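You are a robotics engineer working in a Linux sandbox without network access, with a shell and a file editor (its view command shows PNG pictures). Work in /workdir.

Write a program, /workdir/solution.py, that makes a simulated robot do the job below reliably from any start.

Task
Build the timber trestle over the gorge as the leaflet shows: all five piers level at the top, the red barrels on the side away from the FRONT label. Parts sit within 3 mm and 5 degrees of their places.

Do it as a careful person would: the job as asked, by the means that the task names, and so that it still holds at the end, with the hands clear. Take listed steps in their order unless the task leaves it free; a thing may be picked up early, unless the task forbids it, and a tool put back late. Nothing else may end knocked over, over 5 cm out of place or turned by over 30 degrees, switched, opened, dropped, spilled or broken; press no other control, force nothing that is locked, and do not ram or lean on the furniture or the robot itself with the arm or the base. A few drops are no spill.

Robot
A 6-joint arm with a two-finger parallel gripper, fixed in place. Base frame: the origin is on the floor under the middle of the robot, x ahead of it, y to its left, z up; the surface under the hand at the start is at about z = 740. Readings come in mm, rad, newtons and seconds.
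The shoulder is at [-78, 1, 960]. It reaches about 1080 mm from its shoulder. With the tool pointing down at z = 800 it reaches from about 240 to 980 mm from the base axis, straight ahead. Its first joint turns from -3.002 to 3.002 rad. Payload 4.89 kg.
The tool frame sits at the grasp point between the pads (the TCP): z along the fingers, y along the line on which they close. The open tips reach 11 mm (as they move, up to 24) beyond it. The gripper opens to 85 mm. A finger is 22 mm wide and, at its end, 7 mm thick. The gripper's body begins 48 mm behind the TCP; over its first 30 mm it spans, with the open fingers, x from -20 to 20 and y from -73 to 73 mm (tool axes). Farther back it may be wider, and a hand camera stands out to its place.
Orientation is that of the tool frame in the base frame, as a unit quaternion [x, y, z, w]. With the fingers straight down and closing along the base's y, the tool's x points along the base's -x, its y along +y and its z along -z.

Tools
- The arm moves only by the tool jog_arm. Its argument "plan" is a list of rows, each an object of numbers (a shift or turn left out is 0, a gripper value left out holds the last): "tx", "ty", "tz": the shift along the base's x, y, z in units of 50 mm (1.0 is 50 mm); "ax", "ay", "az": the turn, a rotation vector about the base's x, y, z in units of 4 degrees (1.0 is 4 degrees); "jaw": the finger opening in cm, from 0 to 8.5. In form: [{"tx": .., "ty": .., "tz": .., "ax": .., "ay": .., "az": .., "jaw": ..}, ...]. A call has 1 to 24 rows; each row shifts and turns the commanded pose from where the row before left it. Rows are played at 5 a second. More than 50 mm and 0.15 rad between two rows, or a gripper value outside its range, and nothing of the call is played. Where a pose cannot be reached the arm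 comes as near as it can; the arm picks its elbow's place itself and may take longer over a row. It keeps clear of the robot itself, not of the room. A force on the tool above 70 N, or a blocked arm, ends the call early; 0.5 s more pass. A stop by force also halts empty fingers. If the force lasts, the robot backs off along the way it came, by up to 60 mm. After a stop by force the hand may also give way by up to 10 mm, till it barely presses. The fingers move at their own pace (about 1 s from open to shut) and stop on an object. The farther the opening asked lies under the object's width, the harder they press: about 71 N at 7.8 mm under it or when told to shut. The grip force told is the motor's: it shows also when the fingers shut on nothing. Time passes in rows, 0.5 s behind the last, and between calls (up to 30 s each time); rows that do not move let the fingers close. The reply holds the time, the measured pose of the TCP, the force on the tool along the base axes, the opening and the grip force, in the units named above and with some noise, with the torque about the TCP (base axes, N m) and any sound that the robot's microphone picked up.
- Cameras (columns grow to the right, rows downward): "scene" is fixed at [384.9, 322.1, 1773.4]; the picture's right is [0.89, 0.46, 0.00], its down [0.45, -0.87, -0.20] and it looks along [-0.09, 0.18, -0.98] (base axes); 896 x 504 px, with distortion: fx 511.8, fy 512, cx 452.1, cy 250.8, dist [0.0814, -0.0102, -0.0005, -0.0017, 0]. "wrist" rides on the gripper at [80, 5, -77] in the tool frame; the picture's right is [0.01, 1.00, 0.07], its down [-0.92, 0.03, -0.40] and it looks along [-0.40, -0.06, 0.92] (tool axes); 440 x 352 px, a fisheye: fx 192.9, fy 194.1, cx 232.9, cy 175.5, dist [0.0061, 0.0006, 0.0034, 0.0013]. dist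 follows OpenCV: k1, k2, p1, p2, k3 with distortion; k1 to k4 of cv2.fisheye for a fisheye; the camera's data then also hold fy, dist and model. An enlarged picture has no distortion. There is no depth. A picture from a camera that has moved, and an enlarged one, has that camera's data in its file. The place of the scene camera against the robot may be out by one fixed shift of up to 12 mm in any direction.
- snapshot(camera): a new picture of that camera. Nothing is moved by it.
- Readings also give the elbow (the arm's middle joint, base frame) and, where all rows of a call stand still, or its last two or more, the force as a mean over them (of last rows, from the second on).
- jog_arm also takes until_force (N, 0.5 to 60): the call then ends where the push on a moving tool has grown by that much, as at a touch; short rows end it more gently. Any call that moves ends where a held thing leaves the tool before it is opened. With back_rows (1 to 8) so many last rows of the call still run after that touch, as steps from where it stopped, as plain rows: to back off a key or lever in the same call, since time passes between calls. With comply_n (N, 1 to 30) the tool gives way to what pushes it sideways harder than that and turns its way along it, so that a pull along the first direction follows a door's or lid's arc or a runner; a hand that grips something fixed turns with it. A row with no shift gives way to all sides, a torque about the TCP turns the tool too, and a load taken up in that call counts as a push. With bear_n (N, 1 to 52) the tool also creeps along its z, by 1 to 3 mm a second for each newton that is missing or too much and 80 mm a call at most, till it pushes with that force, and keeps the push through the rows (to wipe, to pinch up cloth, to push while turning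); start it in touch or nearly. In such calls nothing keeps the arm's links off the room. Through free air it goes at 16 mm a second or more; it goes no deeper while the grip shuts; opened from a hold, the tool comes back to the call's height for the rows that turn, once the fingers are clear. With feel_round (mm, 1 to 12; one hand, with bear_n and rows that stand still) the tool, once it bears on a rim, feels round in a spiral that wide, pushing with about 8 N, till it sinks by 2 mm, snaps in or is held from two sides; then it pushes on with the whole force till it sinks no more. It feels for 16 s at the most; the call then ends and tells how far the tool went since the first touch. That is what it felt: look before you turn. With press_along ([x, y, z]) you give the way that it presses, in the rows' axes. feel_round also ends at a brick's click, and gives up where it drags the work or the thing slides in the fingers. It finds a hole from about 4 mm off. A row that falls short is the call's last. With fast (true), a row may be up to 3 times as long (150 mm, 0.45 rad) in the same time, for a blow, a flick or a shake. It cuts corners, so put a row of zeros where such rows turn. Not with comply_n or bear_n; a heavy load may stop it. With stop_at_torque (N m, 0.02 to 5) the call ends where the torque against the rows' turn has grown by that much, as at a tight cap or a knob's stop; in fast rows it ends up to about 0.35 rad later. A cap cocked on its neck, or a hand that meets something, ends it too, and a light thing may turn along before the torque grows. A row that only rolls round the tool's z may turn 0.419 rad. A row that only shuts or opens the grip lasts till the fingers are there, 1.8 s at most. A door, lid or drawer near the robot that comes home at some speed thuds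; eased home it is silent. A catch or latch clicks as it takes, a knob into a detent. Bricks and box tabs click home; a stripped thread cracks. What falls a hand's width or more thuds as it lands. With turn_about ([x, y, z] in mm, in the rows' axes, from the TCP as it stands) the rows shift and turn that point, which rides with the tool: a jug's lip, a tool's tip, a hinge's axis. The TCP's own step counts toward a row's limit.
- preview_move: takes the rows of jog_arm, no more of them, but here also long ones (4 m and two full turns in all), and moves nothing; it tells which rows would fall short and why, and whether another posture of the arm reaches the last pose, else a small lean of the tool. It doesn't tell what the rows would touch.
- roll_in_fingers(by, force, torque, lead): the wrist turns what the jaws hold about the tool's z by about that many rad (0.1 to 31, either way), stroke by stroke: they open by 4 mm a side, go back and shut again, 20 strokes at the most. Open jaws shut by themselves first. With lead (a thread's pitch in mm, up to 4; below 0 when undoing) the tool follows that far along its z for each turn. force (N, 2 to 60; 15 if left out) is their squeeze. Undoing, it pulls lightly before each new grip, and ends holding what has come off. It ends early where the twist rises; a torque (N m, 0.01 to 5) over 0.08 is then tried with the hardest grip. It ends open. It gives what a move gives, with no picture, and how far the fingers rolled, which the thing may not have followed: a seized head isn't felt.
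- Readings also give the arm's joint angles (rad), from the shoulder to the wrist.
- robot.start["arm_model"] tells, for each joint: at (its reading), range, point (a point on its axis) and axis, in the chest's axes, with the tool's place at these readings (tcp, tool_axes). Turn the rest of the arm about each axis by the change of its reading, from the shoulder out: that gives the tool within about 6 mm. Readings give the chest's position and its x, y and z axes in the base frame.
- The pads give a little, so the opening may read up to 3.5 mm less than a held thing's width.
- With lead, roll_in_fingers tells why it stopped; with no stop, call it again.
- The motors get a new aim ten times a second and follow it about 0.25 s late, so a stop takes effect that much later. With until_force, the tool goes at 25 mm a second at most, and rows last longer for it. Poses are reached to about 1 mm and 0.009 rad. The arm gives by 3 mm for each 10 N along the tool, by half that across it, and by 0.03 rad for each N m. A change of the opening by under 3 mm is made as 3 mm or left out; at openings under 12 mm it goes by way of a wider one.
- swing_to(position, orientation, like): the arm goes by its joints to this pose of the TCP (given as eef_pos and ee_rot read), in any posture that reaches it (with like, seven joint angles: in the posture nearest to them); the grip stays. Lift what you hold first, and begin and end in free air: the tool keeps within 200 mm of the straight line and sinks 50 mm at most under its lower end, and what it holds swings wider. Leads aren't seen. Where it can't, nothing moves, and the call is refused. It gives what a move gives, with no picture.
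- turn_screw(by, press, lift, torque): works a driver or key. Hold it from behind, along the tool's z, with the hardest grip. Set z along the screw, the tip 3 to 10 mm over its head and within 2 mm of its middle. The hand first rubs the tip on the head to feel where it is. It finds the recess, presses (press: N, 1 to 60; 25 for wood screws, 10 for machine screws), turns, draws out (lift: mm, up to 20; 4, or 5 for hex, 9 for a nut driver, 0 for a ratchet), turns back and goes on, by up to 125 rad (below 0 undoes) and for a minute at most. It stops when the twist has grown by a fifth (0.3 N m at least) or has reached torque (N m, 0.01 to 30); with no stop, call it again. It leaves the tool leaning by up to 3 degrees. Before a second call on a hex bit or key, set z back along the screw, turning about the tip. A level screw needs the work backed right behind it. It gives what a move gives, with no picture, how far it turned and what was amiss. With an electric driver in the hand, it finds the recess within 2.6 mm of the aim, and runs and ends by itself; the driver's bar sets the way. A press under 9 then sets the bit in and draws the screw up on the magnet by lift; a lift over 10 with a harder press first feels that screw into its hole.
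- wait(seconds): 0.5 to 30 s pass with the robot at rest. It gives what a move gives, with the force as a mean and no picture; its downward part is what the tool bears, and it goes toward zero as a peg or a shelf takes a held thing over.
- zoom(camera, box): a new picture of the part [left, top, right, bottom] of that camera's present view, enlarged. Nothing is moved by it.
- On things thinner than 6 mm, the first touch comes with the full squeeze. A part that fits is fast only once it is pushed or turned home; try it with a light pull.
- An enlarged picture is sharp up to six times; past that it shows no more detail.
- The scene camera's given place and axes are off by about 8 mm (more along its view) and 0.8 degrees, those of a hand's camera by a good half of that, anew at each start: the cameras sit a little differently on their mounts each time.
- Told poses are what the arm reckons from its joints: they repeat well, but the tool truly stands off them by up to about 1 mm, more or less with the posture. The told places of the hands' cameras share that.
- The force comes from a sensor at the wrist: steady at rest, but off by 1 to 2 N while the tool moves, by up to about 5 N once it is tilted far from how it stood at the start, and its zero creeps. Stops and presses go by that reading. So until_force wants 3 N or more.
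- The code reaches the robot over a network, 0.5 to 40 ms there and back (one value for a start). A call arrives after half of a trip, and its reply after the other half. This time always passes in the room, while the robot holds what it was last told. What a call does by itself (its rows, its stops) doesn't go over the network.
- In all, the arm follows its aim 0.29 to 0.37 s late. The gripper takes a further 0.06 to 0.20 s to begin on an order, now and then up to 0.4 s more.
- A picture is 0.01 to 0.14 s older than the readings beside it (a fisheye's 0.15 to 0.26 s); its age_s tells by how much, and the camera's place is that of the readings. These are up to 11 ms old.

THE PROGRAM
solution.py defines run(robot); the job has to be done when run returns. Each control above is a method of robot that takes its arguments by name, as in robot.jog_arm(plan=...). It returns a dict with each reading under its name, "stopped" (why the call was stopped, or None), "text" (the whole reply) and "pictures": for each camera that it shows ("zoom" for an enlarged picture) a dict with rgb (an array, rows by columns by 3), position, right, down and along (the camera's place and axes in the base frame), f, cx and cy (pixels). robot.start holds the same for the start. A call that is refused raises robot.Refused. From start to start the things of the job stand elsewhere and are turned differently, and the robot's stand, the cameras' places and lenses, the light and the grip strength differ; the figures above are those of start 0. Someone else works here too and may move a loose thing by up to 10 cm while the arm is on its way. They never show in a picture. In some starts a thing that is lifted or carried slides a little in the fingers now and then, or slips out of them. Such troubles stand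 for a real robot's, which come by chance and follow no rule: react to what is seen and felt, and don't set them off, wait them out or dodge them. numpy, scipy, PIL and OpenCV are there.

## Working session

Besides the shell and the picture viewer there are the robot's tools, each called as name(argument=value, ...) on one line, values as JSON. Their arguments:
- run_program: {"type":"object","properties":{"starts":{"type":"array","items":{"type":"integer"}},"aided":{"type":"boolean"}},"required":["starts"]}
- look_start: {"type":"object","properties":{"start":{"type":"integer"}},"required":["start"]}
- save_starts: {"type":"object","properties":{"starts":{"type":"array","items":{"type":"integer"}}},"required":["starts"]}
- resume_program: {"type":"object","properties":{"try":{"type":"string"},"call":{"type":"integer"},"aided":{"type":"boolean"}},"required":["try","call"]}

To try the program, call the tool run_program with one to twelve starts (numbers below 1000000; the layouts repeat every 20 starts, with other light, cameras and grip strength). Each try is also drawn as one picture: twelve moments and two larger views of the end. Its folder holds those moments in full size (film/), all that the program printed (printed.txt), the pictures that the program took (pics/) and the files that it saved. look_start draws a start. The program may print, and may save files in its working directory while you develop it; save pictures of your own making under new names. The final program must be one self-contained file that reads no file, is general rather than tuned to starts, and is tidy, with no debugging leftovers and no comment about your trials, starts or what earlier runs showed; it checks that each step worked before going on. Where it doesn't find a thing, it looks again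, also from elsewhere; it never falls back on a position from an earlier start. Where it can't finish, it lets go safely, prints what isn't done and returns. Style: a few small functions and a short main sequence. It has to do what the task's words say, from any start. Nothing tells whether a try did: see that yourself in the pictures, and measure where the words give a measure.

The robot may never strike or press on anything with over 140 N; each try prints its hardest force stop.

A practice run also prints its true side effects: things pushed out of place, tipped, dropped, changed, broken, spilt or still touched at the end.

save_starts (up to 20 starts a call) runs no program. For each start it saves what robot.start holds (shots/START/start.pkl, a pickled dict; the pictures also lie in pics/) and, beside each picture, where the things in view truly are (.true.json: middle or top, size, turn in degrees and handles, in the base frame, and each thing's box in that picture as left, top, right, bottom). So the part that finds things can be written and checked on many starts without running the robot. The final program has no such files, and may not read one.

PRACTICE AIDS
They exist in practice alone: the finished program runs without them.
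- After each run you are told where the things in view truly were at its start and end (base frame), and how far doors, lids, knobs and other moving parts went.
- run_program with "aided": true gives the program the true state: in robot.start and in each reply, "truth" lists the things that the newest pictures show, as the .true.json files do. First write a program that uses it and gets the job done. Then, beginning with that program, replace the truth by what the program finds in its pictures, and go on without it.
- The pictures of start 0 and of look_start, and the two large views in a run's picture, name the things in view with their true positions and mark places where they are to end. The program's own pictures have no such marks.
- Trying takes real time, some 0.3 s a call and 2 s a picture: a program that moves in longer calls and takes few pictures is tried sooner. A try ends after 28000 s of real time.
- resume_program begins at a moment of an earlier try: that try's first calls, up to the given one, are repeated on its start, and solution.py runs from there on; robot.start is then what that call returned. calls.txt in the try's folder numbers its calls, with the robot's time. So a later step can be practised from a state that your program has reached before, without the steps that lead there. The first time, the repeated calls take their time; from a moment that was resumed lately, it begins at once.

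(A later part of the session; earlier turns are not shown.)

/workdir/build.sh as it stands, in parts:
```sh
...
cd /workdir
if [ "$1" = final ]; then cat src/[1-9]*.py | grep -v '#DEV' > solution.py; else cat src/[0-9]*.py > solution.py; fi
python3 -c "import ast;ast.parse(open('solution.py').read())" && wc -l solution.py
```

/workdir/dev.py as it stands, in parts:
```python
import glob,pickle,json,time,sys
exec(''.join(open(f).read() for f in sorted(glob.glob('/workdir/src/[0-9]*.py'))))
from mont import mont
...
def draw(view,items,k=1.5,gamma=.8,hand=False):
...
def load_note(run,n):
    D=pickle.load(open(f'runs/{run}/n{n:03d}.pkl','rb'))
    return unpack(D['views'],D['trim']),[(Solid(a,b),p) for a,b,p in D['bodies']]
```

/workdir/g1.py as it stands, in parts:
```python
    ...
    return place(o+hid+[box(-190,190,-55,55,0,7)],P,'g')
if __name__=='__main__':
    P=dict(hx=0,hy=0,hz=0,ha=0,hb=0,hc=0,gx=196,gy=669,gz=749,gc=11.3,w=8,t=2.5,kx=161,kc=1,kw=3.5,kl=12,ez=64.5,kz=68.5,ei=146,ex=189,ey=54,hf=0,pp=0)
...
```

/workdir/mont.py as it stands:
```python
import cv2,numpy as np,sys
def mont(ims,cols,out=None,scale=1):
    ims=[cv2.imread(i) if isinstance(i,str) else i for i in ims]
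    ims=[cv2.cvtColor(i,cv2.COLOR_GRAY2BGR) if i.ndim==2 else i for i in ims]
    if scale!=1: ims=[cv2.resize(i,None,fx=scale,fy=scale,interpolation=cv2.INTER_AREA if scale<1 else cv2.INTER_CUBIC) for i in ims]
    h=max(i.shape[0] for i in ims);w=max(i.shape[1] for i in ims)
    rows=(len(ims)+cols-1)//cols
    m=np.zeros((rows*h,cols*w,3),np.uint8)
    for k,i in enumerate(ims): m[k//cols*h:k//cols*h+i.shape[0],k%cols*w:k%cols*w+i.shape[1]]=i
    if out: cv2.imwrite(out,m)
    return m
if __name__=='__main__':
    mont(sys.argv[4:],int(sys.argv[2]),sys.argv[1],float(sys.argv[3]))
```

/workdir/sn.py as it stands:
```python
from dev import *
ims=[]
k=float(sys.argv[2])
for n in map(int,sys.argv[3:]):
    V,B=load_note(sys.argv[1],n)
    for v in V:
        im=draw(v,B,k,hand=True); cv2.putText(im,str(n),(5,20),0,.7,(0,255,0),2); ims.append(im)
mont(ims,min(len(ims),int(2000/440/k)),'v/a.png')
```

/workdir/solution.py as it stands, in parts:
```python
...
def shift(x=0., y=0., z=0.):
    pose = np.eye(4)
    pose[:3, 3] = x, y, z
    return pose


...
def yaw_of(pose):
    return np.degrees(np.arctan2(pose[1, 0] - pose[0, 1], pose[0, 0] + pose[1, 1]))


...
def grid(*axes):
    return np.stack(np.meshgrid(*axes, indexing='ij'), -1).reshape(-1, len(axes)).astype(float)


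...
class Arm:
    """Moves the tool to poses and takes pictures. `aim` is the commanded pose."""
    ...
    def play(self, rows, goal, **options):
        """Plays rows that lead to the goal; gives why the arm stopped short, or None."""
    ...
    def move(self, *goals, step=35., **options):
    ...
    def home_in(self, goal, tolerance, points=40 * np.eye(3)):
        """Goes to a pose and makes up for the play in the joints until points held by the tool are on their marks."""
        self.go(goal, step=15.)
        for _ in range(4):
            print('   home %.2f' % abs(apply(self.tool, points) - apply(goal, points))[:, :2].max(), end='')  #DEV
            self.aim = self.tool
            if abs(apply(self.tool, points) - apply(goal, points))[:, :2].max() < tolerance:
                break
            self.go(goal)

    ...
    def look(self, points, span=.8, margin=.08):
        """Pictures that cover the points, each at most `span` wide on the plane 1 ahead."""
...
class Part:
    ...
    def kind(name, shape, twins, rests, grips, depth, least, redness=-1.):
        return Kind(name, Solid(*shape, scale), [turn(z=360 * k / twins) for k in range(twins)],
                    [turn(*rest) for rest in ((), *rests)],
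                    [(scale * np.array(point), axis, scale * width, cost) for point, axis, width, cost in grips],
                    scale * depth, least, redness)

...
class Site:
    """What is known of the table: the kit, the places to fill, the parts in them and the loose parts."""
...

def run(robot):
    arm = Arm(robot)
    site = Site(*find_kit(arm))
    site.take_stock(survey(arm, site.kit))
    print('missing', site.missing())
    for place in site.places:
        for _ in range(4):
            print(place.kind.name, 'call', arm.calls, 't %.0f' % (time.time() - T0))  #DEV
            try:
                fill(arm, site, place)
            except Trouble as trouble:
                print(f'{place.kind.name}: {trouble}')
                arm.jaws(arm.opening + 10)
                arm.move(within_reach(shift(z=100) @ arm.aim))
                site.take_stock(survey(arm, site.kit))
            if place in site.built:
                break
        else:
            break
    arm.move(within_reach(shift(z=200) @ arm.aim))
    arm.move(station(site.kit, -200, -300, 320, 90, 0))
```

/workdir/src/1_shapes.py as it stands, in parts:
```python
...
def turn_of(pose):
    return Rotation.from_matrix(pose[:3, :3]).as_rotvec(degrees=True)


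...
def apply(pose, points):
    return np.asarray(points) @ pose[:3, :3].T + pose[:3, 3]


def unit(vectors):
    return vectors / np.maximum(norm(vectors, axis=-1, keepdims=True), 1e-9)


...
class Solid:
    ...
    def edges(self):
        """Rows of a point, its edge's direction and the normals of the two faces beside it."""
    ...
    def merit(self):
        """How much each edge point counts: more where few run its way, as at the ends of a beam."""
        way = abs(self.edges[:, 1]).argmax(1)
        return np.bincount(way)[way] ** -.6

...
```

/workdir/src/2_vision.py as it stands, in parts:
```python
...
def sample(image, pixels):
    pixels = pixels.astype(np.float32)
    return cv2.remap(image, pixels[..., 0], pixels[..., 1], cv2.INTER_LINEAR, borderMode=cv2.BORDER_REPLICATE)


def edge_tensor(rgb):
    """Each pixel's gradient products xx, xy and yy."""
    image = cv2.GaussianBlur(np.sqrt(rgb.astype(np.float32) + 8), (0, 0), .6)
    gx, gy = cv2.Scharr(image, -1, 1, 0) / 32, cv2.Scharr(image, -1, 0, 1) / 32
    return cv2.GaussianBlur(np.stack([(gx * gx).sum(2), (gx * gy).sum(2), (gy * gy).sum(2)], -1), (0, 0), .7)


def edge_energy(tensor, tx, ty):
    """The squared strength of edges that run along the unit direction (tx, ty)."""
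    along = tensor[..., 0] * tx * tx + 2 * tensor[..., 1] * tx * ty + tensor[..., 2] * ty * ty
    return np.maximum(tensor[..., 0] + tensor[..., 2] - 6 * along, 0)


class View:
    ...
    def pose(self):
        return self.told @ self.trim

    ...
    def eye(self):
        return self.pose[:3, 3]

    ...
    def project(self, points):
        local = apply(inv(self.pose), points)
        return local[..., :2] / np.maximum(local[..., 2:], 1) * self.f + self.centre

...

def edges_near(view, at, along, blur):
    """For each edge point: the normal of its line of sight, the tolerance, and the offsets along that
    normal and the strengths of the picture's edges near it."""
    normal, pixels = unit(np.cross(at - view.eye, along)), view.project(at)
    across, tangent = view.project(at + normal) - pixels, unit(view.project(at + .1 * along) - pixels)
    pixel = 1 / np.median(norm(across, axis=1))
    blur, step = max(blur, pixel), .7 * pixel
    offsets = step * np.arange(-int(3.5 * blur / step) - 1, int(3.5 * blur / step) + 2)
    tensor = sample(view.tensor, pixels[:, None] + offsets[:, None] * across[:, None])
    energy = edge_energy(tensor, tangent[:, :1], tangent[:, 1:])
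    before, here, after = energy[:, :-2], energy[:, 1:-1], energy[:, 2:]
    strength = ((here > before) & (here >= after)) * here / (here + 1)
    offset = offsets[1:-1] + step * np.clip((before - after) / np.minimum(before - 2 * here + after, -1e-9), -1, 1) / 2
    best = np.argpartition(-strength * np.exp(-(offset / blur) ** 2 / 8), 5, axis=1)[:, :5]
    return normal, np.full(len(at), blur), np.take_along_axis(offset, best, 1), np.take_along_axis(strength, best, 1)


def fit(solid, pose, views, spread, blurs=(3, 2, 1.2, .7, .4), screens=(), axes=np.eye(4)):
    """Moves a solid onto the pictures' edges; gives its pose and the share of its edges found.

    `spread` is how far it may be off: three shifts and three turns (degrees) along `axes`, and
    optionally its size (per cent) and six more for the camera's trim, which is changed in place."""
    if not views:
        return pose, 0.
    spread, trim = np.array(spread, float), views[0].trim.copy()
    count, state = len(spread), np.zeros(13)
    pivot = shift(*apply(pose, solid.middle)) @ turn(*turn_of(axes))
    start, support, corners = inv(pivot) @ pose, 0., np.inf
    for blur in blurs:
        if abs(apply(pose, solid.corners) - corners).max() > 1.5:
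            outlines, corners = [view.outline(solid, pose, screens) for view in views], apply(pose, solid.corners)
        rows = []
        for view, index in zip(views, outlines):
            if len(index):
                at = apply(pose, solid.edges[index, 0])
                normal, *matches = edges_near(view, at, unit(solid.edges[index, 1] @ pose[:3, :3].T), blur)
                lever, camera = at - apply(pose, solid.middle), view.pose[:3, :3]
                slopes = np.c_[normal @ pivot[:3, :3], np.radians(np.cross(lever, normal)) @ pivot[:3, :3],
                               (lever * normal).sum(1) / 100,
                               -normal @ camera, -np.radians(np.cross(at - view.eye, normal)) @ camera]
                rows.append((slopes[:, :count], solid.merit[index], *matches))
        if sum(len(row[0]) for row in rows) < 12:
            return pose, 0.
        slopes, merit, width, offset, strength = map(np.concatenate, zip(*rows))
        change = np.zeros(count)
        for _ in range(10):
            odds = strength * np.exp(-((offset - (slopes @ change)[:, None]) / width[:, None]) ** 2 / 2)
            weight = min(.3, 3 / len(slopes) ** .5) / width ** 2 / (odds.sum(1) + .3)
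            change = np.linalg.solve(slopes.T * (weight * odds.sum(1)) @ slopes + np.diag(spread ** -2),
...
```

```bash
cd /workdir && export OMP_NUM_THREADS=1 OPENBLAS_NUM_THREADS=1 && python3 sn.py 011_start0 1.5 2 3 20 21 40 41 && ls runs/011_start0 | head -20; ls runs/011_start0/film
```

```text
calls.txt
film
film.png
n001.pkl
n002.pkl
n003.pkl
n004.pkl
n005.pkl
n006.pkl
n007.pkl
n008.pkl
n009.pkl
n010.pkl
n011.pkl
n012.pkl
n013.pkl
n014.pkl
n015.pkl
n016.pkl
n017.pkl
00_0s.png
01_29s.png
02_76s.png
03_98s.png
04_125s.png
05_159s.png
06_190s.png
07_238s.png
08_296s.png
09_364s.png
10_427s.png
11_519s.png
```

View /workdir/v/a.png

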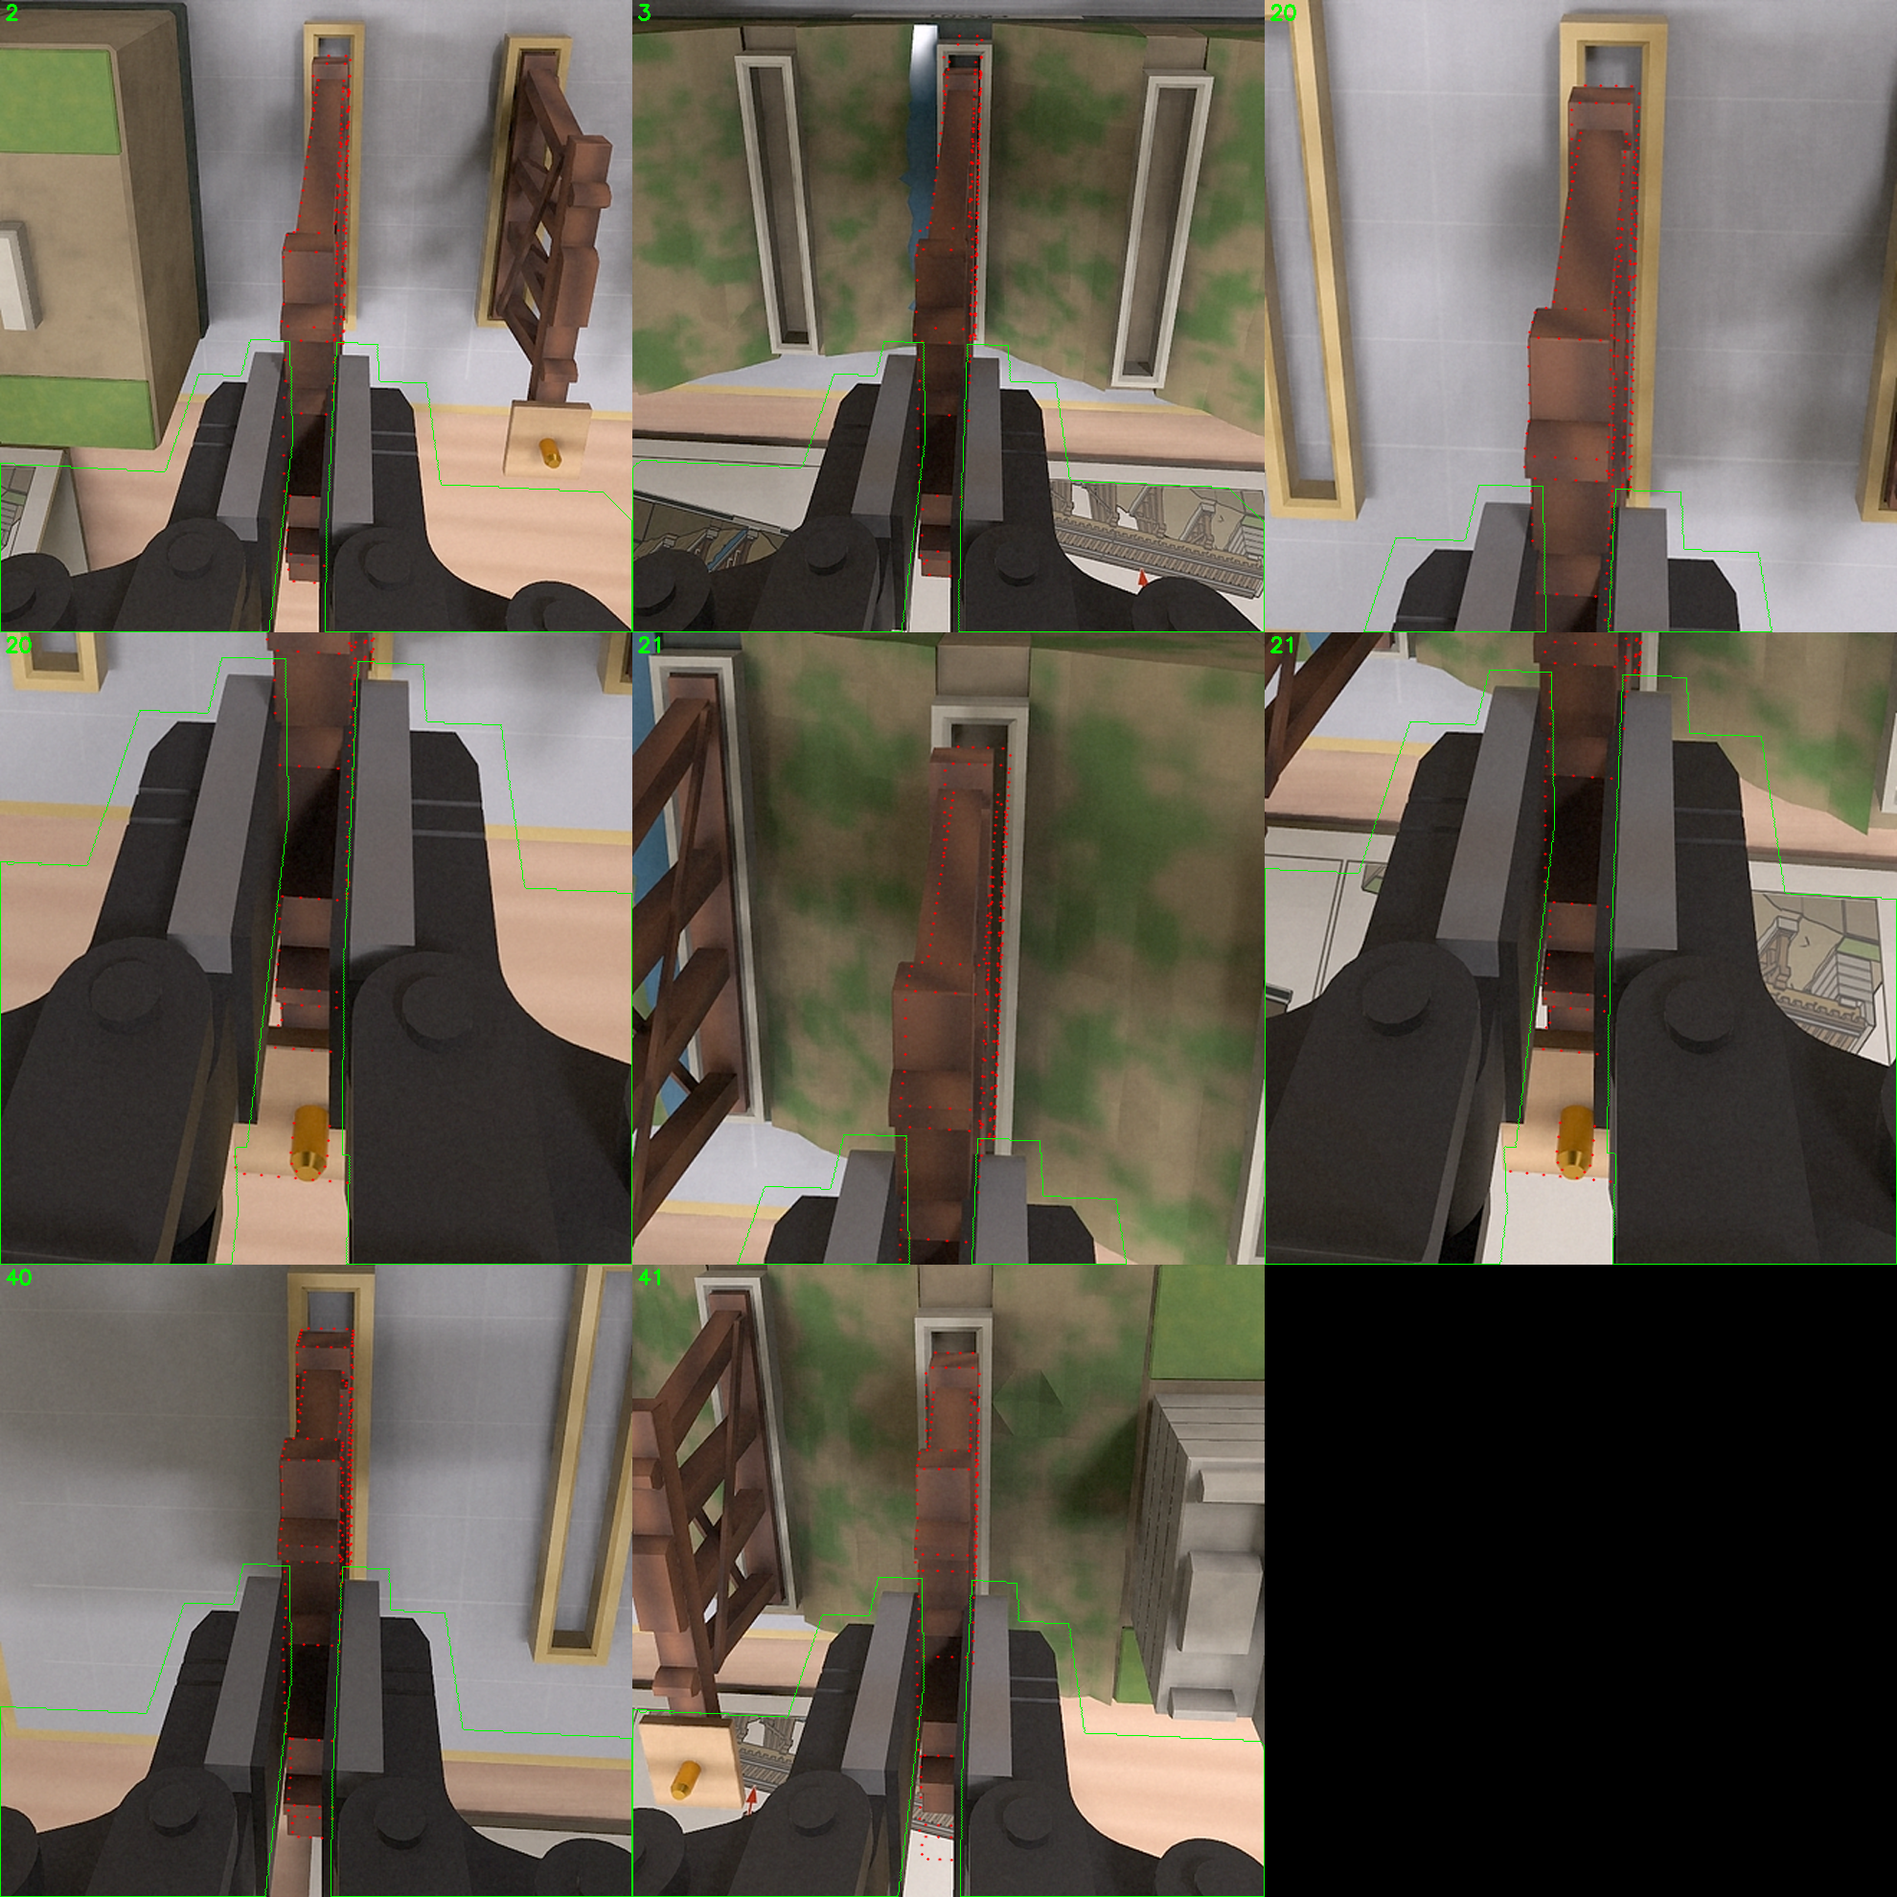

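View /workdir/runs/011_start11/film.png

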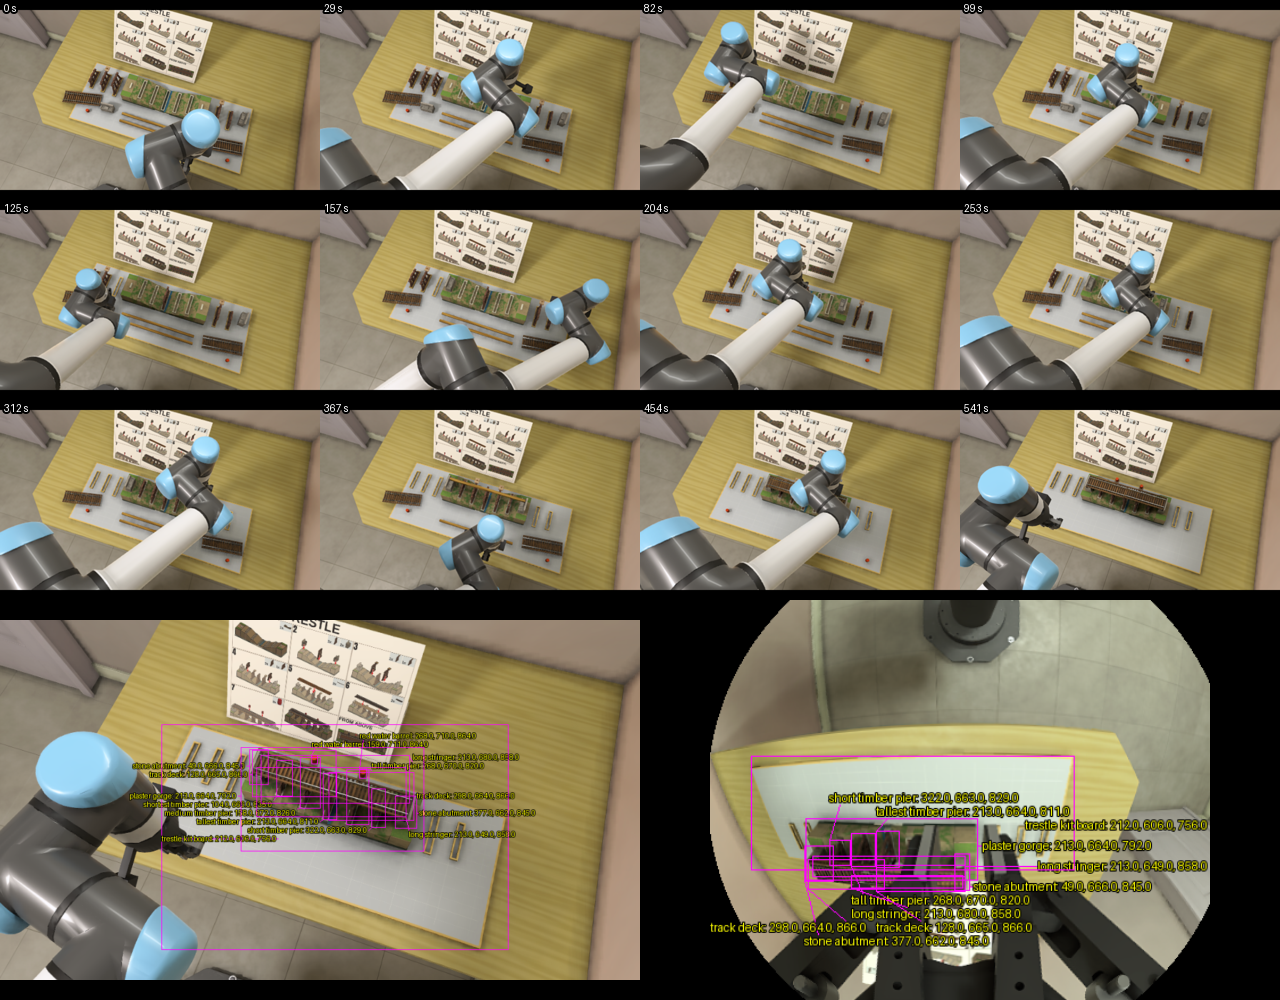

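```bash
cd /workdir && sed -n 80,200p runs/011_start0/printed.txt | cut -c1-170 | grep -v '^   home' | head -70; grep -n "" runs/011_start11/calls.txt | sed -n 205,232p | cut -c1-200
```

```text
  [45] held score 0.38 slid [ 0.6  0.1 -1.2] [ 0.   0.2 -0. ]
  [46] seat support 0.56 off [-0.4  0.6  0.2]
  [47] held score 0.38 slid [ 1.5 -0.4 -0.9] [0.4 1.1 0.1]
  [48] seat support 0.63 off [-0.2  0.6  0.3]
  [49] held score 0.40 slid [3.3 0.3 6. ] [ -0.1 -18.5  -0.4]
  [50] seat support 0.37 off [-1.1  0.8  0.3]
  [51] held score 0.52 slid [-12.8  -1.2   2.5] [-0.1 -0.2  0.6]
  [52] seat support 0.33 off [-3.5  0.  -0.2]
shortest pier: it does not go into its seat
shortest pier call 319 t 441
  plan: width 7.6 cost 0.0 lean 9 -> 10, to place [0. 0.]
  [53] inspect score 0.25 moved [3.3 6. ]
  plan: width 7.6 cost 0.0 lean 6 -> 0, to place [0. 0.]
  [54] inspect score 0.24 moved [4.7 6. ]
  plan: width 7.6 cost 0.0 lean 11 -> 0, to place [0. 0.]
  [55] inspect score 0.21 moved [3.  7.3]
shortest pier: it is not where it was
shortest pier call 366 t 482
  plan: width 7.6 cost 0.0 lean 1 -> 0, to place [0. 0.]
  [56] inspect score 0.31 moved [3.6 8.8]
  plan: width 7.6 cost 0.0 lean 8 -> 0, to place [0. 0.]
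  [57] inspect score 0.32 moved [4.5 5. ]
  plan: width 7.6 cost 0.0 lean 13 -> 0, to place [0. 0.]
  [58] inspect score 0.32 moved [2.1 3.7]
shortest pier: the fingers did not shut on it
shortest pier call 418 t 526
  plan: width 7.6 cost 0.0 lean 9 -> 10, to place [0. 0.]
  [59] inspect score 0.24 moved [4.1 4.4]
  plan: width 7.6 cost 0.0 lean 4 -> 0, to place [0. 0.]
  [60] inspect score 0.25 moved [1.6 4.7]
  plan: width 7.6 cost 0.0 lean 9 -> 0, to place [0. 0.]
  [61] inspect score 0.18 moved [3.  0.9]
shortest pier: it is not where it was
205:205 263.3 s jog_arm
206:206 263.3 s zoom
207:207 264.6 s jog_arm
208:208 264.6 s zoom
209:209 265.8 s jog_arm
210:210 266.7 s jog_arm
211:211 268.9 s jog_arm
212:212 270.8 s jog_arm
213:213 272.5 s jog_arm
214:214 272.5 s zoom
215:215 278.1 s jog_arm
216:216 279.1 s jog_arm
217:217 279.1 s zoom
218:218 280.3 s jog_arm
219:219 281.4 s jog_arm
220:220 282.4 s jog_arm
221:221 283.5 s jog_arm
222:222 284.6 s jog_arm
223:223 286.7 s jog_arm
224:224 288.4 s jog_arm
225:225 290.1 s jog_arm
226:226 291.6 s jog_arm
227:227 291.6 s zoom
228:228 292.9 s jog_arm
229:229 292.9 s zoom
230:230 294.4 s jog_arm
231:231 296.5 s jog_arm
232:232 296.5 s zoom
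```

```bash
cd /workdir && cp -r src src_011 && python3 - <<'E'
import re
s=open('src/2_vision.py').read()
old=s[s.index('def edges_near'):s.index('def fit(')]
new='''def edges_near(view, at, along, normal, blur):
    """For each edge point: its tolerance, and the offsets along its normal and the strengths of the
    picture's edges near it."""
    pixels = view.project(at)
    across, tangent = view.project(at + normal) - pixels, unit(view.project(at + .1 * along) - pixels)
    pixel = 1 / np.median(norm(across, axis=1))
    blur, step = np.maximum(blur, pixel), .7 * pixel
    reach = int(3.5 * blur.max() / step) + 1
    offsets = step * np.arange(-reach, reach + 1)
    tensor = sample(view.tensor, pixels[:, None] + offsets[:, None] * across[:, None])
    energy = edge_energy(tensor, tangent[:, :1], tangent[:, 1:])
    before, here, after = energy[:, :-2], energy[:, 1:-1], energy[:, 2:]
    strength = ((here > before) & (here >= after)) * here / (here + 1)
    offset = offsets[1:-1] + step * np.clip((before - after) / np.minimum(before - 2 * here + after, -1e-9), -1, 1) / 2
    best = np.argpartition(-strength * np.exp(-(offset / blur[:, None]) ** 2 / 8), 5, axis=1)[:, :5]
    return blur, np.take_along_axis(offset, best, 1), np.take_along_axis(strength, best, 1)


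'''
s=s.replace(old,new)
s=s.replace('''                at = apply(pose, solid.edges[index, 0])
                normal, *matches = edges_near(view, at, unit(solid.edges[index, 1] @ pose[:3, :3].T), blur)
                lever, camera = at - apply(pose, solid.middle), view.pose[:3, :3]
''','''                at, along = apply(pose, solid.edges[index, 0]), unit(solid.edges[index, 1] @ pose[:3, :3].T)
                normal, lever, camera = unit(np.cross(at - view.eye, along)), at - apply(pose, solid.middle), view.pose[:3, :3]
''')
s=s.replace('''-np.radians(np.cross(at - view.eye, normal)) @ camera]
                rows.append((slopes[:, :count], solid.merit[index], *matches))''','''-np.radians(np.cross(at - view.eye, normal)) @ camera][:, :count]
                doubt = np.minimum(norm(slopes * spread, axis=1), blur)
                rows.append((slopes, solid.merit[index], *edges_near(view, at, along, normal, doubt)))''')
open('src/2_vision.py','w').write(s)
E
cat > t8.py <<'E'
from dev import *
import copy
PAIRS={'011_start0':[(2,3),(20,21),(29,30),(40,41),(2,5),(20,23),(29,32)],'011_start11':[(2,3),(17,18),(24,25),(31,32),(36,37)]}
def intool(v):
    T=v.screens[0][1]; w=copy.copy(v); w.told=inv(T)@v.told; w.screens=[(v.screens[0][0],np.eye(4))]; return w
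def K(v): return np.array([[v.f,0,v.centre[0]],[0,v.f,v.centre[1]],[0,0,1]])
def steady(B,As):
    out=copy.copy(B); best=None
    for A in As:
        H=K(B)@B.told[:3,:3].T@A.told[:3,:3]@inv(K(A))
        rgb=cv2.warpPerspective(A.rgb,H,(440,440),flags=cv2.INTER_CUBIC); m=cv2.erode(cv2.warpPerspective(np.ones((440,440),np.uint8),H,(440,440)),np.ones((7,7)))>0
        t=edge_tensor(rgb)/A.noise
        weaker=m&(t[...,::2].sum(-1)<out.tensor[...,::2].sum(-1))
        out.tensor=np.where(weaker[...,None],t,out.tensor)
    return out
def cases():
    for run,ps in PAIRS.items():
        for a,b in ps:
            VA,BA=load_note(run,a); VB,BB=load_note(run,b)
            held=inv(VA[0].screens[0][1])@BA[0][1]
            A=[intool(v) for v in VA]; B=[intool(v) for v in VB]
            yield run,a,b,BA[0][0],held,A,B,[steady(v,A) for v in B]
def show(solid,p,held):
    low=solid.corners[solid.corners[:,2]<1].mean(0)
    return '%s %s'%((apply(p,low)-apply(held,low)).round(1),turn_of(p@inv(held)).round(1))
if __name__=='__main__':
    ims=[]
    for run,a,b,solid,held,A,B,S in cases():
        print(run,a,b,'y %.2f'%apply(held,solid.middle)[1], 'tilt',np.degrees(held[:3,0][[0,2]]).round(1))
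        for nm,V in (('A',A),('B',B),('S',S)):
            p,s=fit(solid,held,V,(3,.3,3,.5,4,.4),(2,1.2,.7,.4,.25,.25))
            print('   ',nm,'%.2f'%s,show(solid,p,held))
        v=S[0]; e=v.tensor[...,::2].sum(-1); w=copy.copy(v); w.rgb=np.uint8(255*(e/(e+1)))[...,None].repeat(3,2)
        ims.append(draw(w,[(solid,p)],2,1)[:,280:600])
    mont(ims,6,'v/a.png')
E
export OMP_NUM_THREADS=1 OPENBLAS_NUM_THREADS=1; python3 t8.py
```

```text
011_start0 2 3 y 0.20 tilt [0.2 0.2]
    A 0.53 [ 2.1  0.  -1. ] [0.1 0.9 0. ]
    B 0.51 [ 6.1  0.1 -3.3] [ 0.2  2.3 -0.1]
    S 0.49 [ 6.  -0.2 -3.3] [0.3 2.2 0.1]
011_start0 20 21 y 0.31 tilt [-0.1  1.3]
    A 0.48 [ 0. -0. -0.] [-0.  0. -0.]
    B 0.46 [ 0.4 -0.7 -0.1] [0.6 0.2 0.1]
    S 0.38 [ 0.4 -0.6 -0.4] [0.6 0.1 0.1]
011_start0 29 30 y -0.85 tilt [ 0.1 -0.8]
    A 0.55 [0. 0. 0.] [ 0.1  0.  -0.2]
    B 0.52 [ 3.2  0.1 -1.6] [ 0.   1.1 -0. ]
    S 0.47 [ 4.   0.  -2.1] [0.2 1.4 0.1]
011_start0 40 41 y 0.53 tilt [ 0.6 -0.8]
    A 0.45 [ 0.2  0.  -0.1] [-0.1  0.1 -0. ]
    B 0.41 [ 0.1 -0.8  0. ] [ 0.8 -1.8  0.3]
    S 0.27 [ 1.5  0.1 -2.2] [ 0.4 -0.8 -0.1]
011_start0 2 5 y 0.20 tilt [0.2 0.2]
    A 0.53 [ 2.1  0.  -1. ] [0.1 0.9 0. ]
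    B 0.56 [-0.2  0.1  0.1] [-0.1 -0.1 -0.2]
    S 0.48 [-0.2 -0.1  0.1] [-0.  -0.1 -0. ]
011_start0 20 23 y 0.31 tilt [-0.1  1.3]
    A 0.48 [ 0. -0. -0.] [-0.  0. -0.]
    B 0.46 [ 2.7 -0.7 -1.5] [ 0.8  1.2 -0.2]
    S 0.43 [ 1.6 -0.1 -1. ] [0.6 0.8 1. ]
011_start0 29 32 y -0.85 tilt [ 0.1 -0.8]
    A 0.55 [0. 0. 0.] [ 0.1  0.  -0.2]
    B 0.50 [-0.1  0.5  0.1] [-0.2 -0.1  0.2]
    S 0.48 [-0.1  0.6  0.2] [-0.2 -0.1  0.1]
011_start11 2 3 y -0.42 tilt [0.  0.3]
    A 0.50 [ 2.1 -0.1 -0.9] [0.1 0.9 0.2]
    B 0.59 [ 2.   0.1 -1. ] [0.  0.8 0.4]
    S 0.56 [ 1.   0.  -0.6] [0.1 0.5 0.3]
011_start11 17 18 y -0.09 tilt [-0.2 -0.5]
    A 0.60 [-0.  -0.1  0. ] [ 0.1 -0.   0. ]
    B 0.55 [0.1 0.  0.2] [-0.1  0.2  0.2]
    S 0.56 [ 0. -0. -0.] [-0.   0.1  0.1]
011_start11 24 25 y 0.42 tilt [0.1 0.4]
    A 0.65 [ 0.  0. -0.] [ 0.  0. -0.]
    B 0.55 [ 2.4 -0.1 -1.2] [-0.1  1.  -0. ]
    S 0.54 [ 0.4 -0.1 -0.2] [-0.1  0.1 -0.1]
011_start11 31 32 y -0.18 tilt [ 0.1 -0.1]
    A 0.60 [-0. -0.  0.] [-0. -0.  0.]
    B 0.51 [-0.   0.1 -0.5] [-0.2  0.1  0. ]
    S 0.47 [-0.2  0.1 -0.5] [-0.2 -0.2  0.1]
011_start11 36 37 y -0.02 tilt [-0.  0.]
    A 0.65 [-0.  0.  0.] [-0. -0.  0.]
    B 0.60 [-0.2 -0.1  0.3] [-0.1  0.   0.1]
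    S 0.57 [-0.2 -0.1  0.2] [-0.1  0.1  0. ]
```

View /workdir/v/a.png

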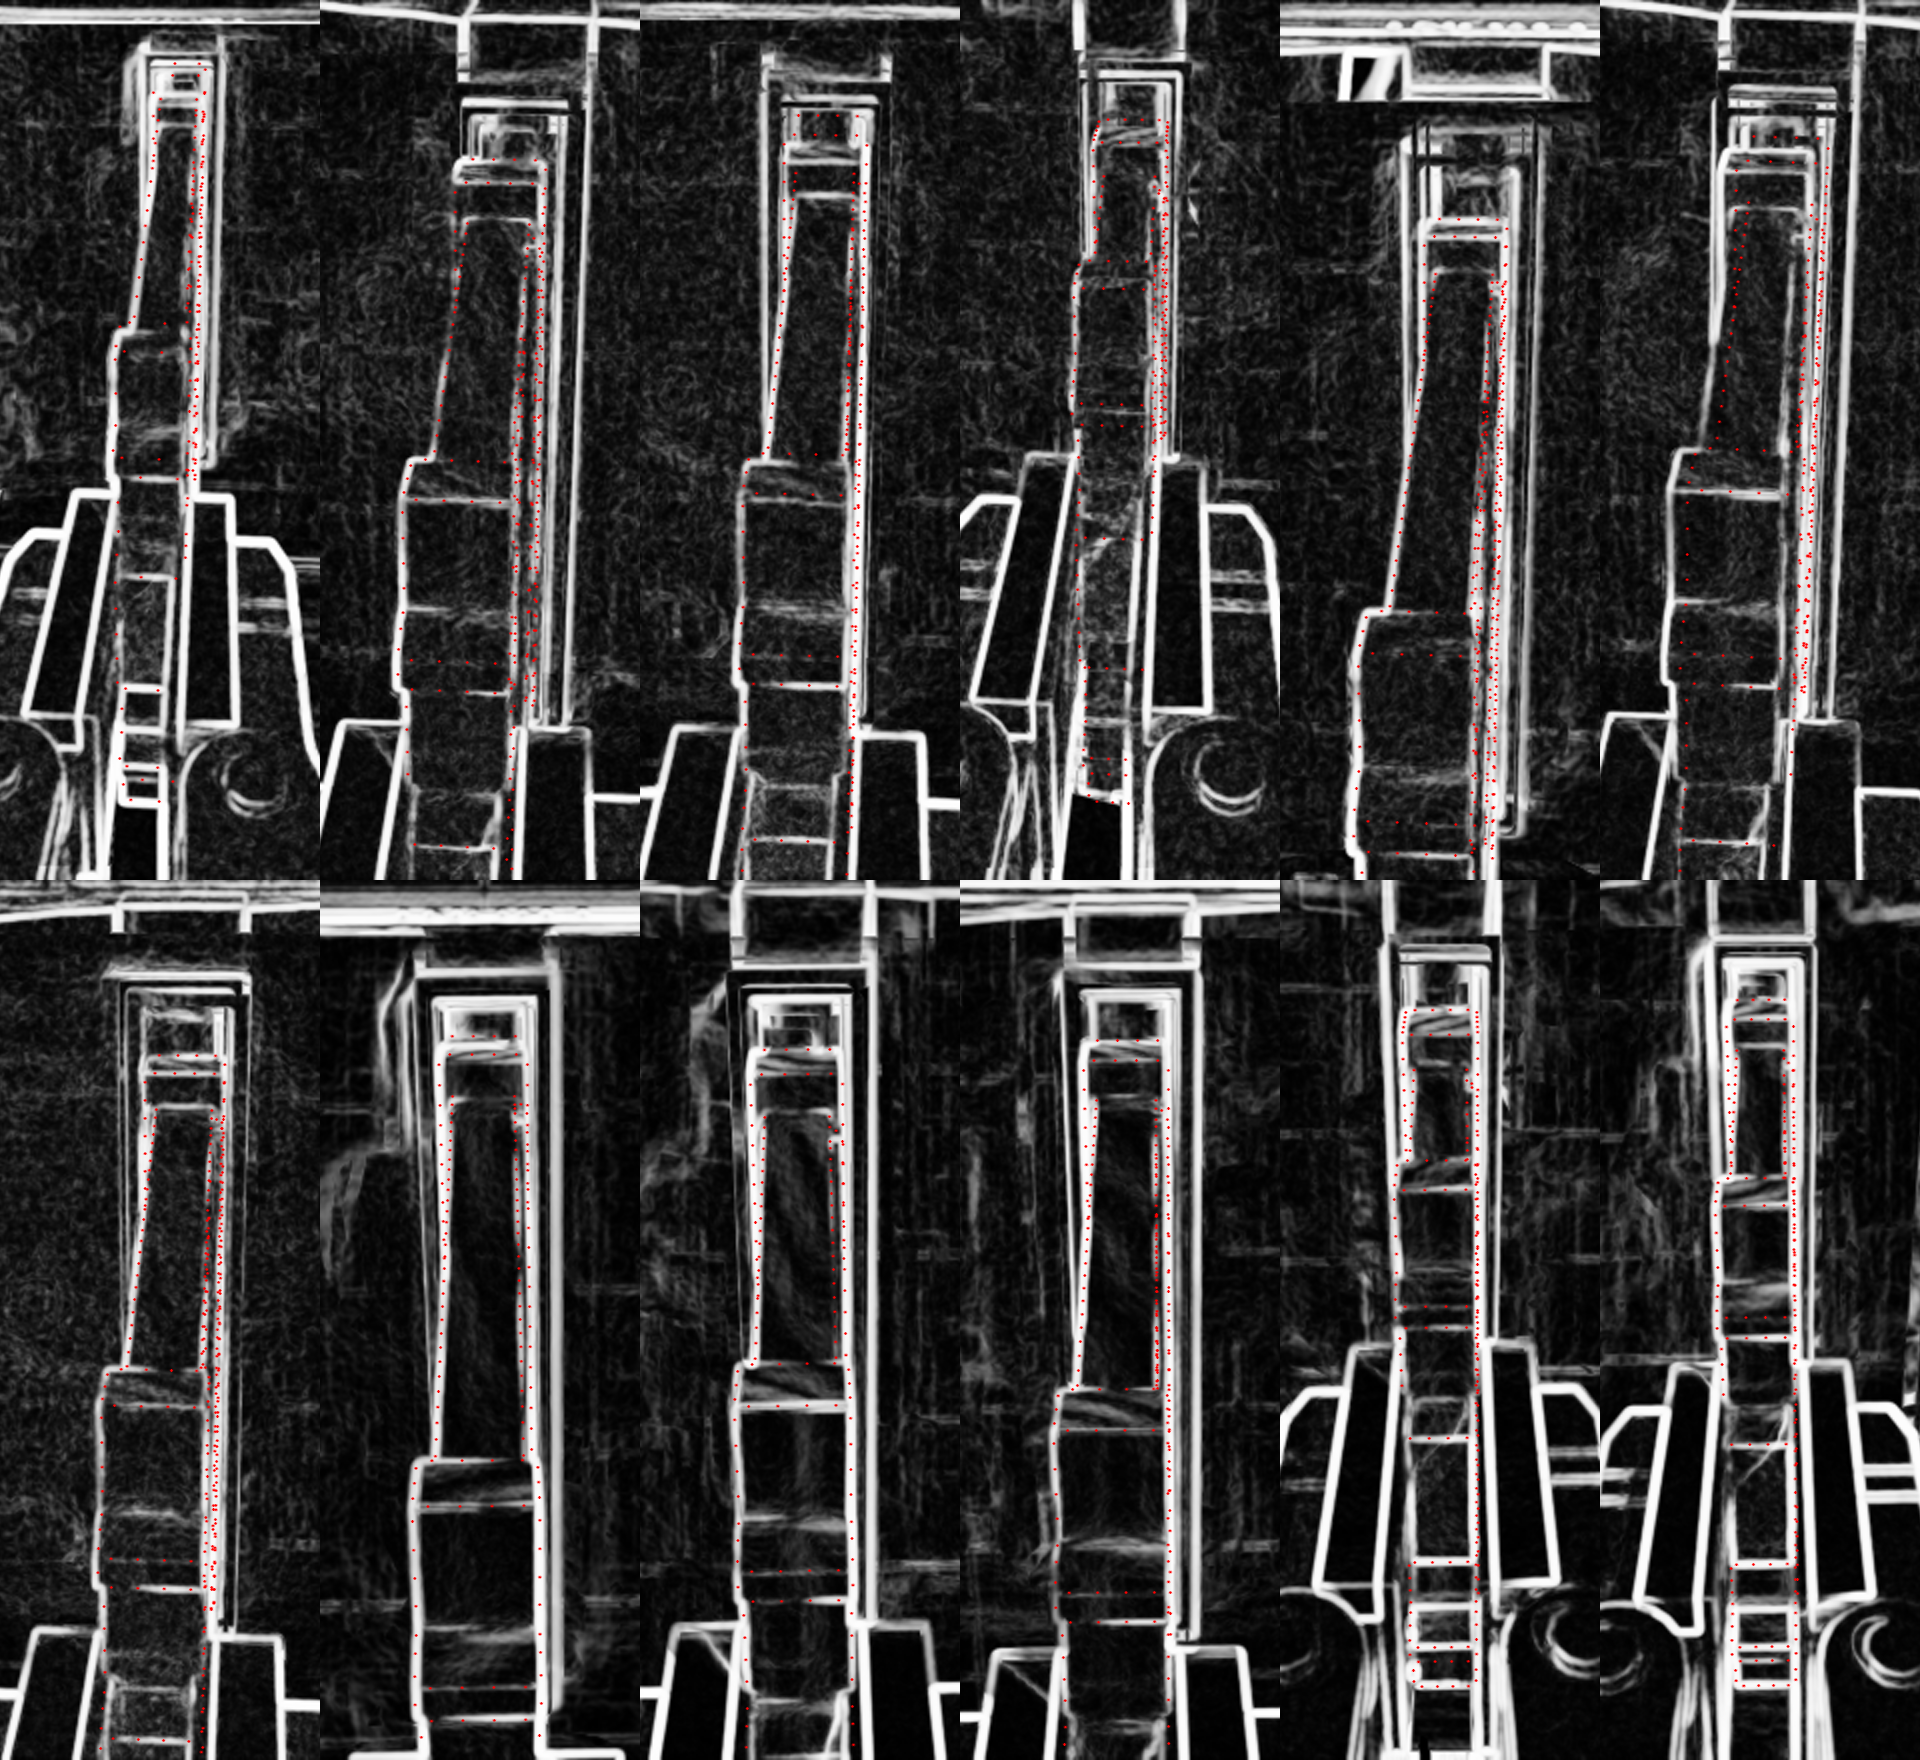

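```bash
cd /workdir && export OMP_NUM_THREADS=1 && python3 - <<'E'
from dev import *
V,B=load_note('011_start11',33)
tool=V[0].screens[0][1]
src=''.join(open(f).read() for f in sorted(glob.glob('src/[0-9]*.py')))
src+='''

def run(robot):
    robot.start=dict(robot.start); robot.start['pictures']=robot.snapshot(camera='wrist')['pictures']
    arm=Arm(robot); arm.trim[:]=np.array(%r)
    site=Site(np.array(%r),%r); held=np.array(%r)
    place=site.places[5]; solid=place.kind.solid
    for p in site.places[:5]: site.built[p]=p
    kit=site.kit.copy(); local=inv(kit)@place.pose; kit0=kit.copy()
    def low(): return apply(inv(kit@local)@arm.tool@held,[(0,-40,0),(0,40,0)]).round(1).tolist()
    for name in ('u8','u16','comply','feel'):
        for dx,dy in ((.8,0),(-.8,0),(0,1),(-1.2,-1),(2,1.5)):
            tool=kit@local@shift(dx,dy)@inv(held)
            arm.home_in(shift(z=11)@tool,.4,apply(held,solid.corners)); a=low(); t=arm.reading['time_s']
            if name=='u8': stop=arm.move(shift(z=-3.5)@tool,step=3.,until_force=8)
            if name=='u16': stop=arm.move(shift(z=-3.5)@tool,step=1.5,until_force=16)
            if name=='comply': stop=arm.move(shift(z=-3.5)@tool,step=1.5,until_force=16,comply_n=2)
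            if name=='feel':
                stop=arm.move(shift(z=-3.5)@tool,step=3.,until_force=6)
                stop=arm.play([{'tx':0}]*4,arm.aim,bear_n=10,feel_round=2.5); arm.aim=arm.tool
                print(arm.reading['text'][-330:])
            print('\\n',name,dx,dy,a,'->',low(),arm.reading['force'],arm.reading['ft_torque'],str(stop)[:40],'%%.1fs'%%(arm.reading['time_s']-t))
            arm.move(shift(z=(tool-arm.aim)[2,3]+24)@arm.aim,step=8.)
            views=arm.look(apply(kit@local,grid((-60,0,60),(-50,0,50),(0,))))
            kit,s=fit(site.gorge,kit,views,(2,2,.1,.01,.01,1),(2,1.5,1,.6,.4),[p.body for p in site.built]+[(solid,arm.tool@held)])
            print('   gorge %%.2f'%%s,(inv(kit0@local)@kit@local)[:3,3].round(1),round(yaw_of(inv(kit0)@kit),2))
'''%(V[0].trim.tolist(),B[0][1].tolist(),float(B[0][0].corners[:,0].max()/200),(inv(tool)@B[1][1]).tolist())
open('solution.py','w').write(src.replace("print('   home","0 and print('   home"))
E
```

```text
(no output)
```

resume_program(try="011_start11", call=217)

```text
start 11: the program ran to its end; ended at 468 s after 148 calls; force stops 0; side effects: trestle pier0 is still touched; picture: runs/012_start11/film.png
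truly, at the start (base frame, mm): shortest timber pier middle [510.0, 660.0, 778.0], turned 179.0 degrees; medium timber pier middle [-84.0, 675.0, 793.0], turned -1.0 degrees; tallest timber pier middle [-25.0, 667.0, 802.0], turned 179.0 degrees; tall timber pier middle [451.0, 667.0, 799.0], turned -1.0 degrees; short timber pier middle [-142.0, 669.0, 784.0], turned 179.0 degrees; stone abutment middle [-26.0, 549.0, 780.0], turned 92.0 degrees; long stringer middle [211.0, 545.0, 763.0], turned 179.0 degrees; track deck middle [-156.0, 562.0, 763.0], turned -170.0 degrees; red water barrel middle [-109.0, 514.0, 766.0], turned 3.0 degrees; stone abutment middle [564.0, 680.0, 780.0], turned -8.0 degrees; long stringer middle [212.0, 512.0, 763.0], turned 179.0 degrees; track deck middle [503.0, 542.0, 763.0], turned -174.0 degrees; red water barrel middle [536.0, 487.0, 766.0], turned -118.0 degrees; trestle kit board middle [212.0, 606.0, 756.0], turned -1.0 degrees; plaster gorge middle [213.0, 664.0, 792.0], turned -1.0 degrees
truly, at the end (base frame, mm): shortest timber pier middle [103.0, 660.0, 860.0], turned -180.0 degrees; medium timber pier middle [157.0, 668.0, 826.0], turned 0.0 degrees; tallest timber pier middle [211.0, 661.0, 812.0], turned -180.0 degrees; tall timber pier middle [266.0, 667.0, 820.0], turned 0.0 degrees; short timber pier middle [-142.0, 669.0, 784.0], turned 179.0 degrees; stone abutment middle [48.0, 661.0, 845.0], turned 180.0 degrees; long stringer middle [211.0, 545.0, 763.0], turned 179.0 degrees; track deck middle [-156.0, 562.0, 763.0], turned -170.0 degrees; red water barrel middle [-109.0, 514.0, 766.0], turned 3.0 degrees; stone abutment middle [375.0, 661.0, 845.0], turned 0.0 degrees; long stringer middle [212.0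, 512.0, 763.0], turned 179.0 degrees; track deck middle [503.0, 542.0, 763.0], turned -174.0 degrees; red water barrel middle [536.0, 487.0, 766.0], turned -118.0 degrees; plaster gorge middle [211.0, 661.0, 792.0], turned 0.0 degrees; trestle kit board middle [212.0, 606.0, 756.0], turned -1.0 degrees; trestle leaflet middle [107.0, 898.0, 881.0], turned -2.0 degrees
 0.0, 1.0]]
stopped in row 4: it sank and bears again, or is held from two sides; the commanded pose is now the measured one

 feel 0.8 0 [[0.8, -39.5, 11.0], [0.8, 40.5, 10.8]] -> [[0.6, -41.0, -0.6], [0.5, 39.0, -0.0]] [0.4, -0.6, 0.2] [-0.22, 0.0, 0.01] stopped in row 4: it sank and bears agai 8.5s
   gorge 0.77 [-0.2 -3.7  0.1] 0.55
nts allow a turn about the tool's z of: [3.316, -2.793]
the tool went since the first touch: [-2.7, -0.8, -0.1]
chest position: [0.0, -0.0, 959.9]
chest axes: [[1.0, 0.0001, 0.0], [-0.0001, 1.0, 0.0], [0.0, 0.0, 1.0]]
stopped in row 4: it sank and bears again, or is held from two sides; the commanded pose is now the measured one

 feel -0.8 0 [[-0.5, -39.9, 11.5], [-0.5, 40.1, 11.3]] -> [[-1.8, -40.0, -0.6], [-2.0, 40.0, -0.4]] [0.4, 0.7, 1.1] [-0.06, 0.01, -0.01] stopped in row 4: it sank and bears agai 9.8s
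   gorge 0.73 [-1.3 -4.8  0. ] 0.69
oints allow a turn about the tool's z of: [3.316, -2.793]
the tool went since the first touch: [0.7, -2.1, 0.2]
chest position: [0.0, -0.0, 959.9]
chest axes: [[1.0, -0.0001, 0.0], [0.0001, 1.0, 0.0], [0.0, 0.0, 1.0]]
stopped in row 4: it sank and bears again, or is held from two sides; the commanded pose is now the measured one

 feel 0 1 [[-0.2, -39.2, 10.4], [-0.2, 40.8, 10.1]] -> [[0.4, -40.7, -0.7], [0.4, 39.3, -0.2]] [-0.3, 1.0, 0.4] [-0.08, -0.03, 0.0] stopped in row 4: it sank and bears agai 7.5s
   gorge 0.76 [-1.3 -5.7  0. ] 0.89
6
finger_force: 35.4
joint angles: [1.307, 0.548, 0.0, 1.607, 2.159, 1.58, -0.281]
elbow: [110.9, 215.8, 1323.0]
joints allow a turn about the tool's z of: [3.316, -2.618]
the tool went since the first touch: [0.0, 1.5, 0.2]
chest position: [0.0, -0.1, 959.9]
chest axes: [[1.0, 0.0, 0.0], [0.0, 1.0, 0.0001], [0.0, -0.0001, 1.0]]

 feel -1.2 -1 [[-1.2, -40.7, 10.7], [-1.2, 39.3, 10.8]] -> [[0.5, -38.7, -0.5], [-0.5, 41.3, -0.7]] [-0.6, -3.0, 0.5] [-0.12, 0.03, -0.35] None 19.1s
   gorge 0.77 [-1.5 -5.4  0. ] 0.87
.0]
joints allow a turn about the tool's z of: [3.316, -2.793]
the tool went since the first touch: [-1.5, -1.9, -7.9]
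chest position: [0.0, -0.0, 959.9]
chest axes: [[1.0, 0.0, 0.0], [0.0, 1.0, 0.0], [0.0, 0.0, 1.0]]
stopped in row 4: it sank and bears again, or is held from two sides; the commanded pose is now the measured one

 feel 2 1.5 [[2.2, -38.4, 10.9], [2.0, 41.6, 10.9]] -> [[0.4, -39.3, -1.8], [0.4, 40.7, -0.8]] [-0.1, 0.8, 1.5] [-0.05, 0.04, 0.02] stopped in row 4: it sank and bears agai 5.5s
   gorge 0.77 [-1.6 -5.5  0.1] 0.91
```

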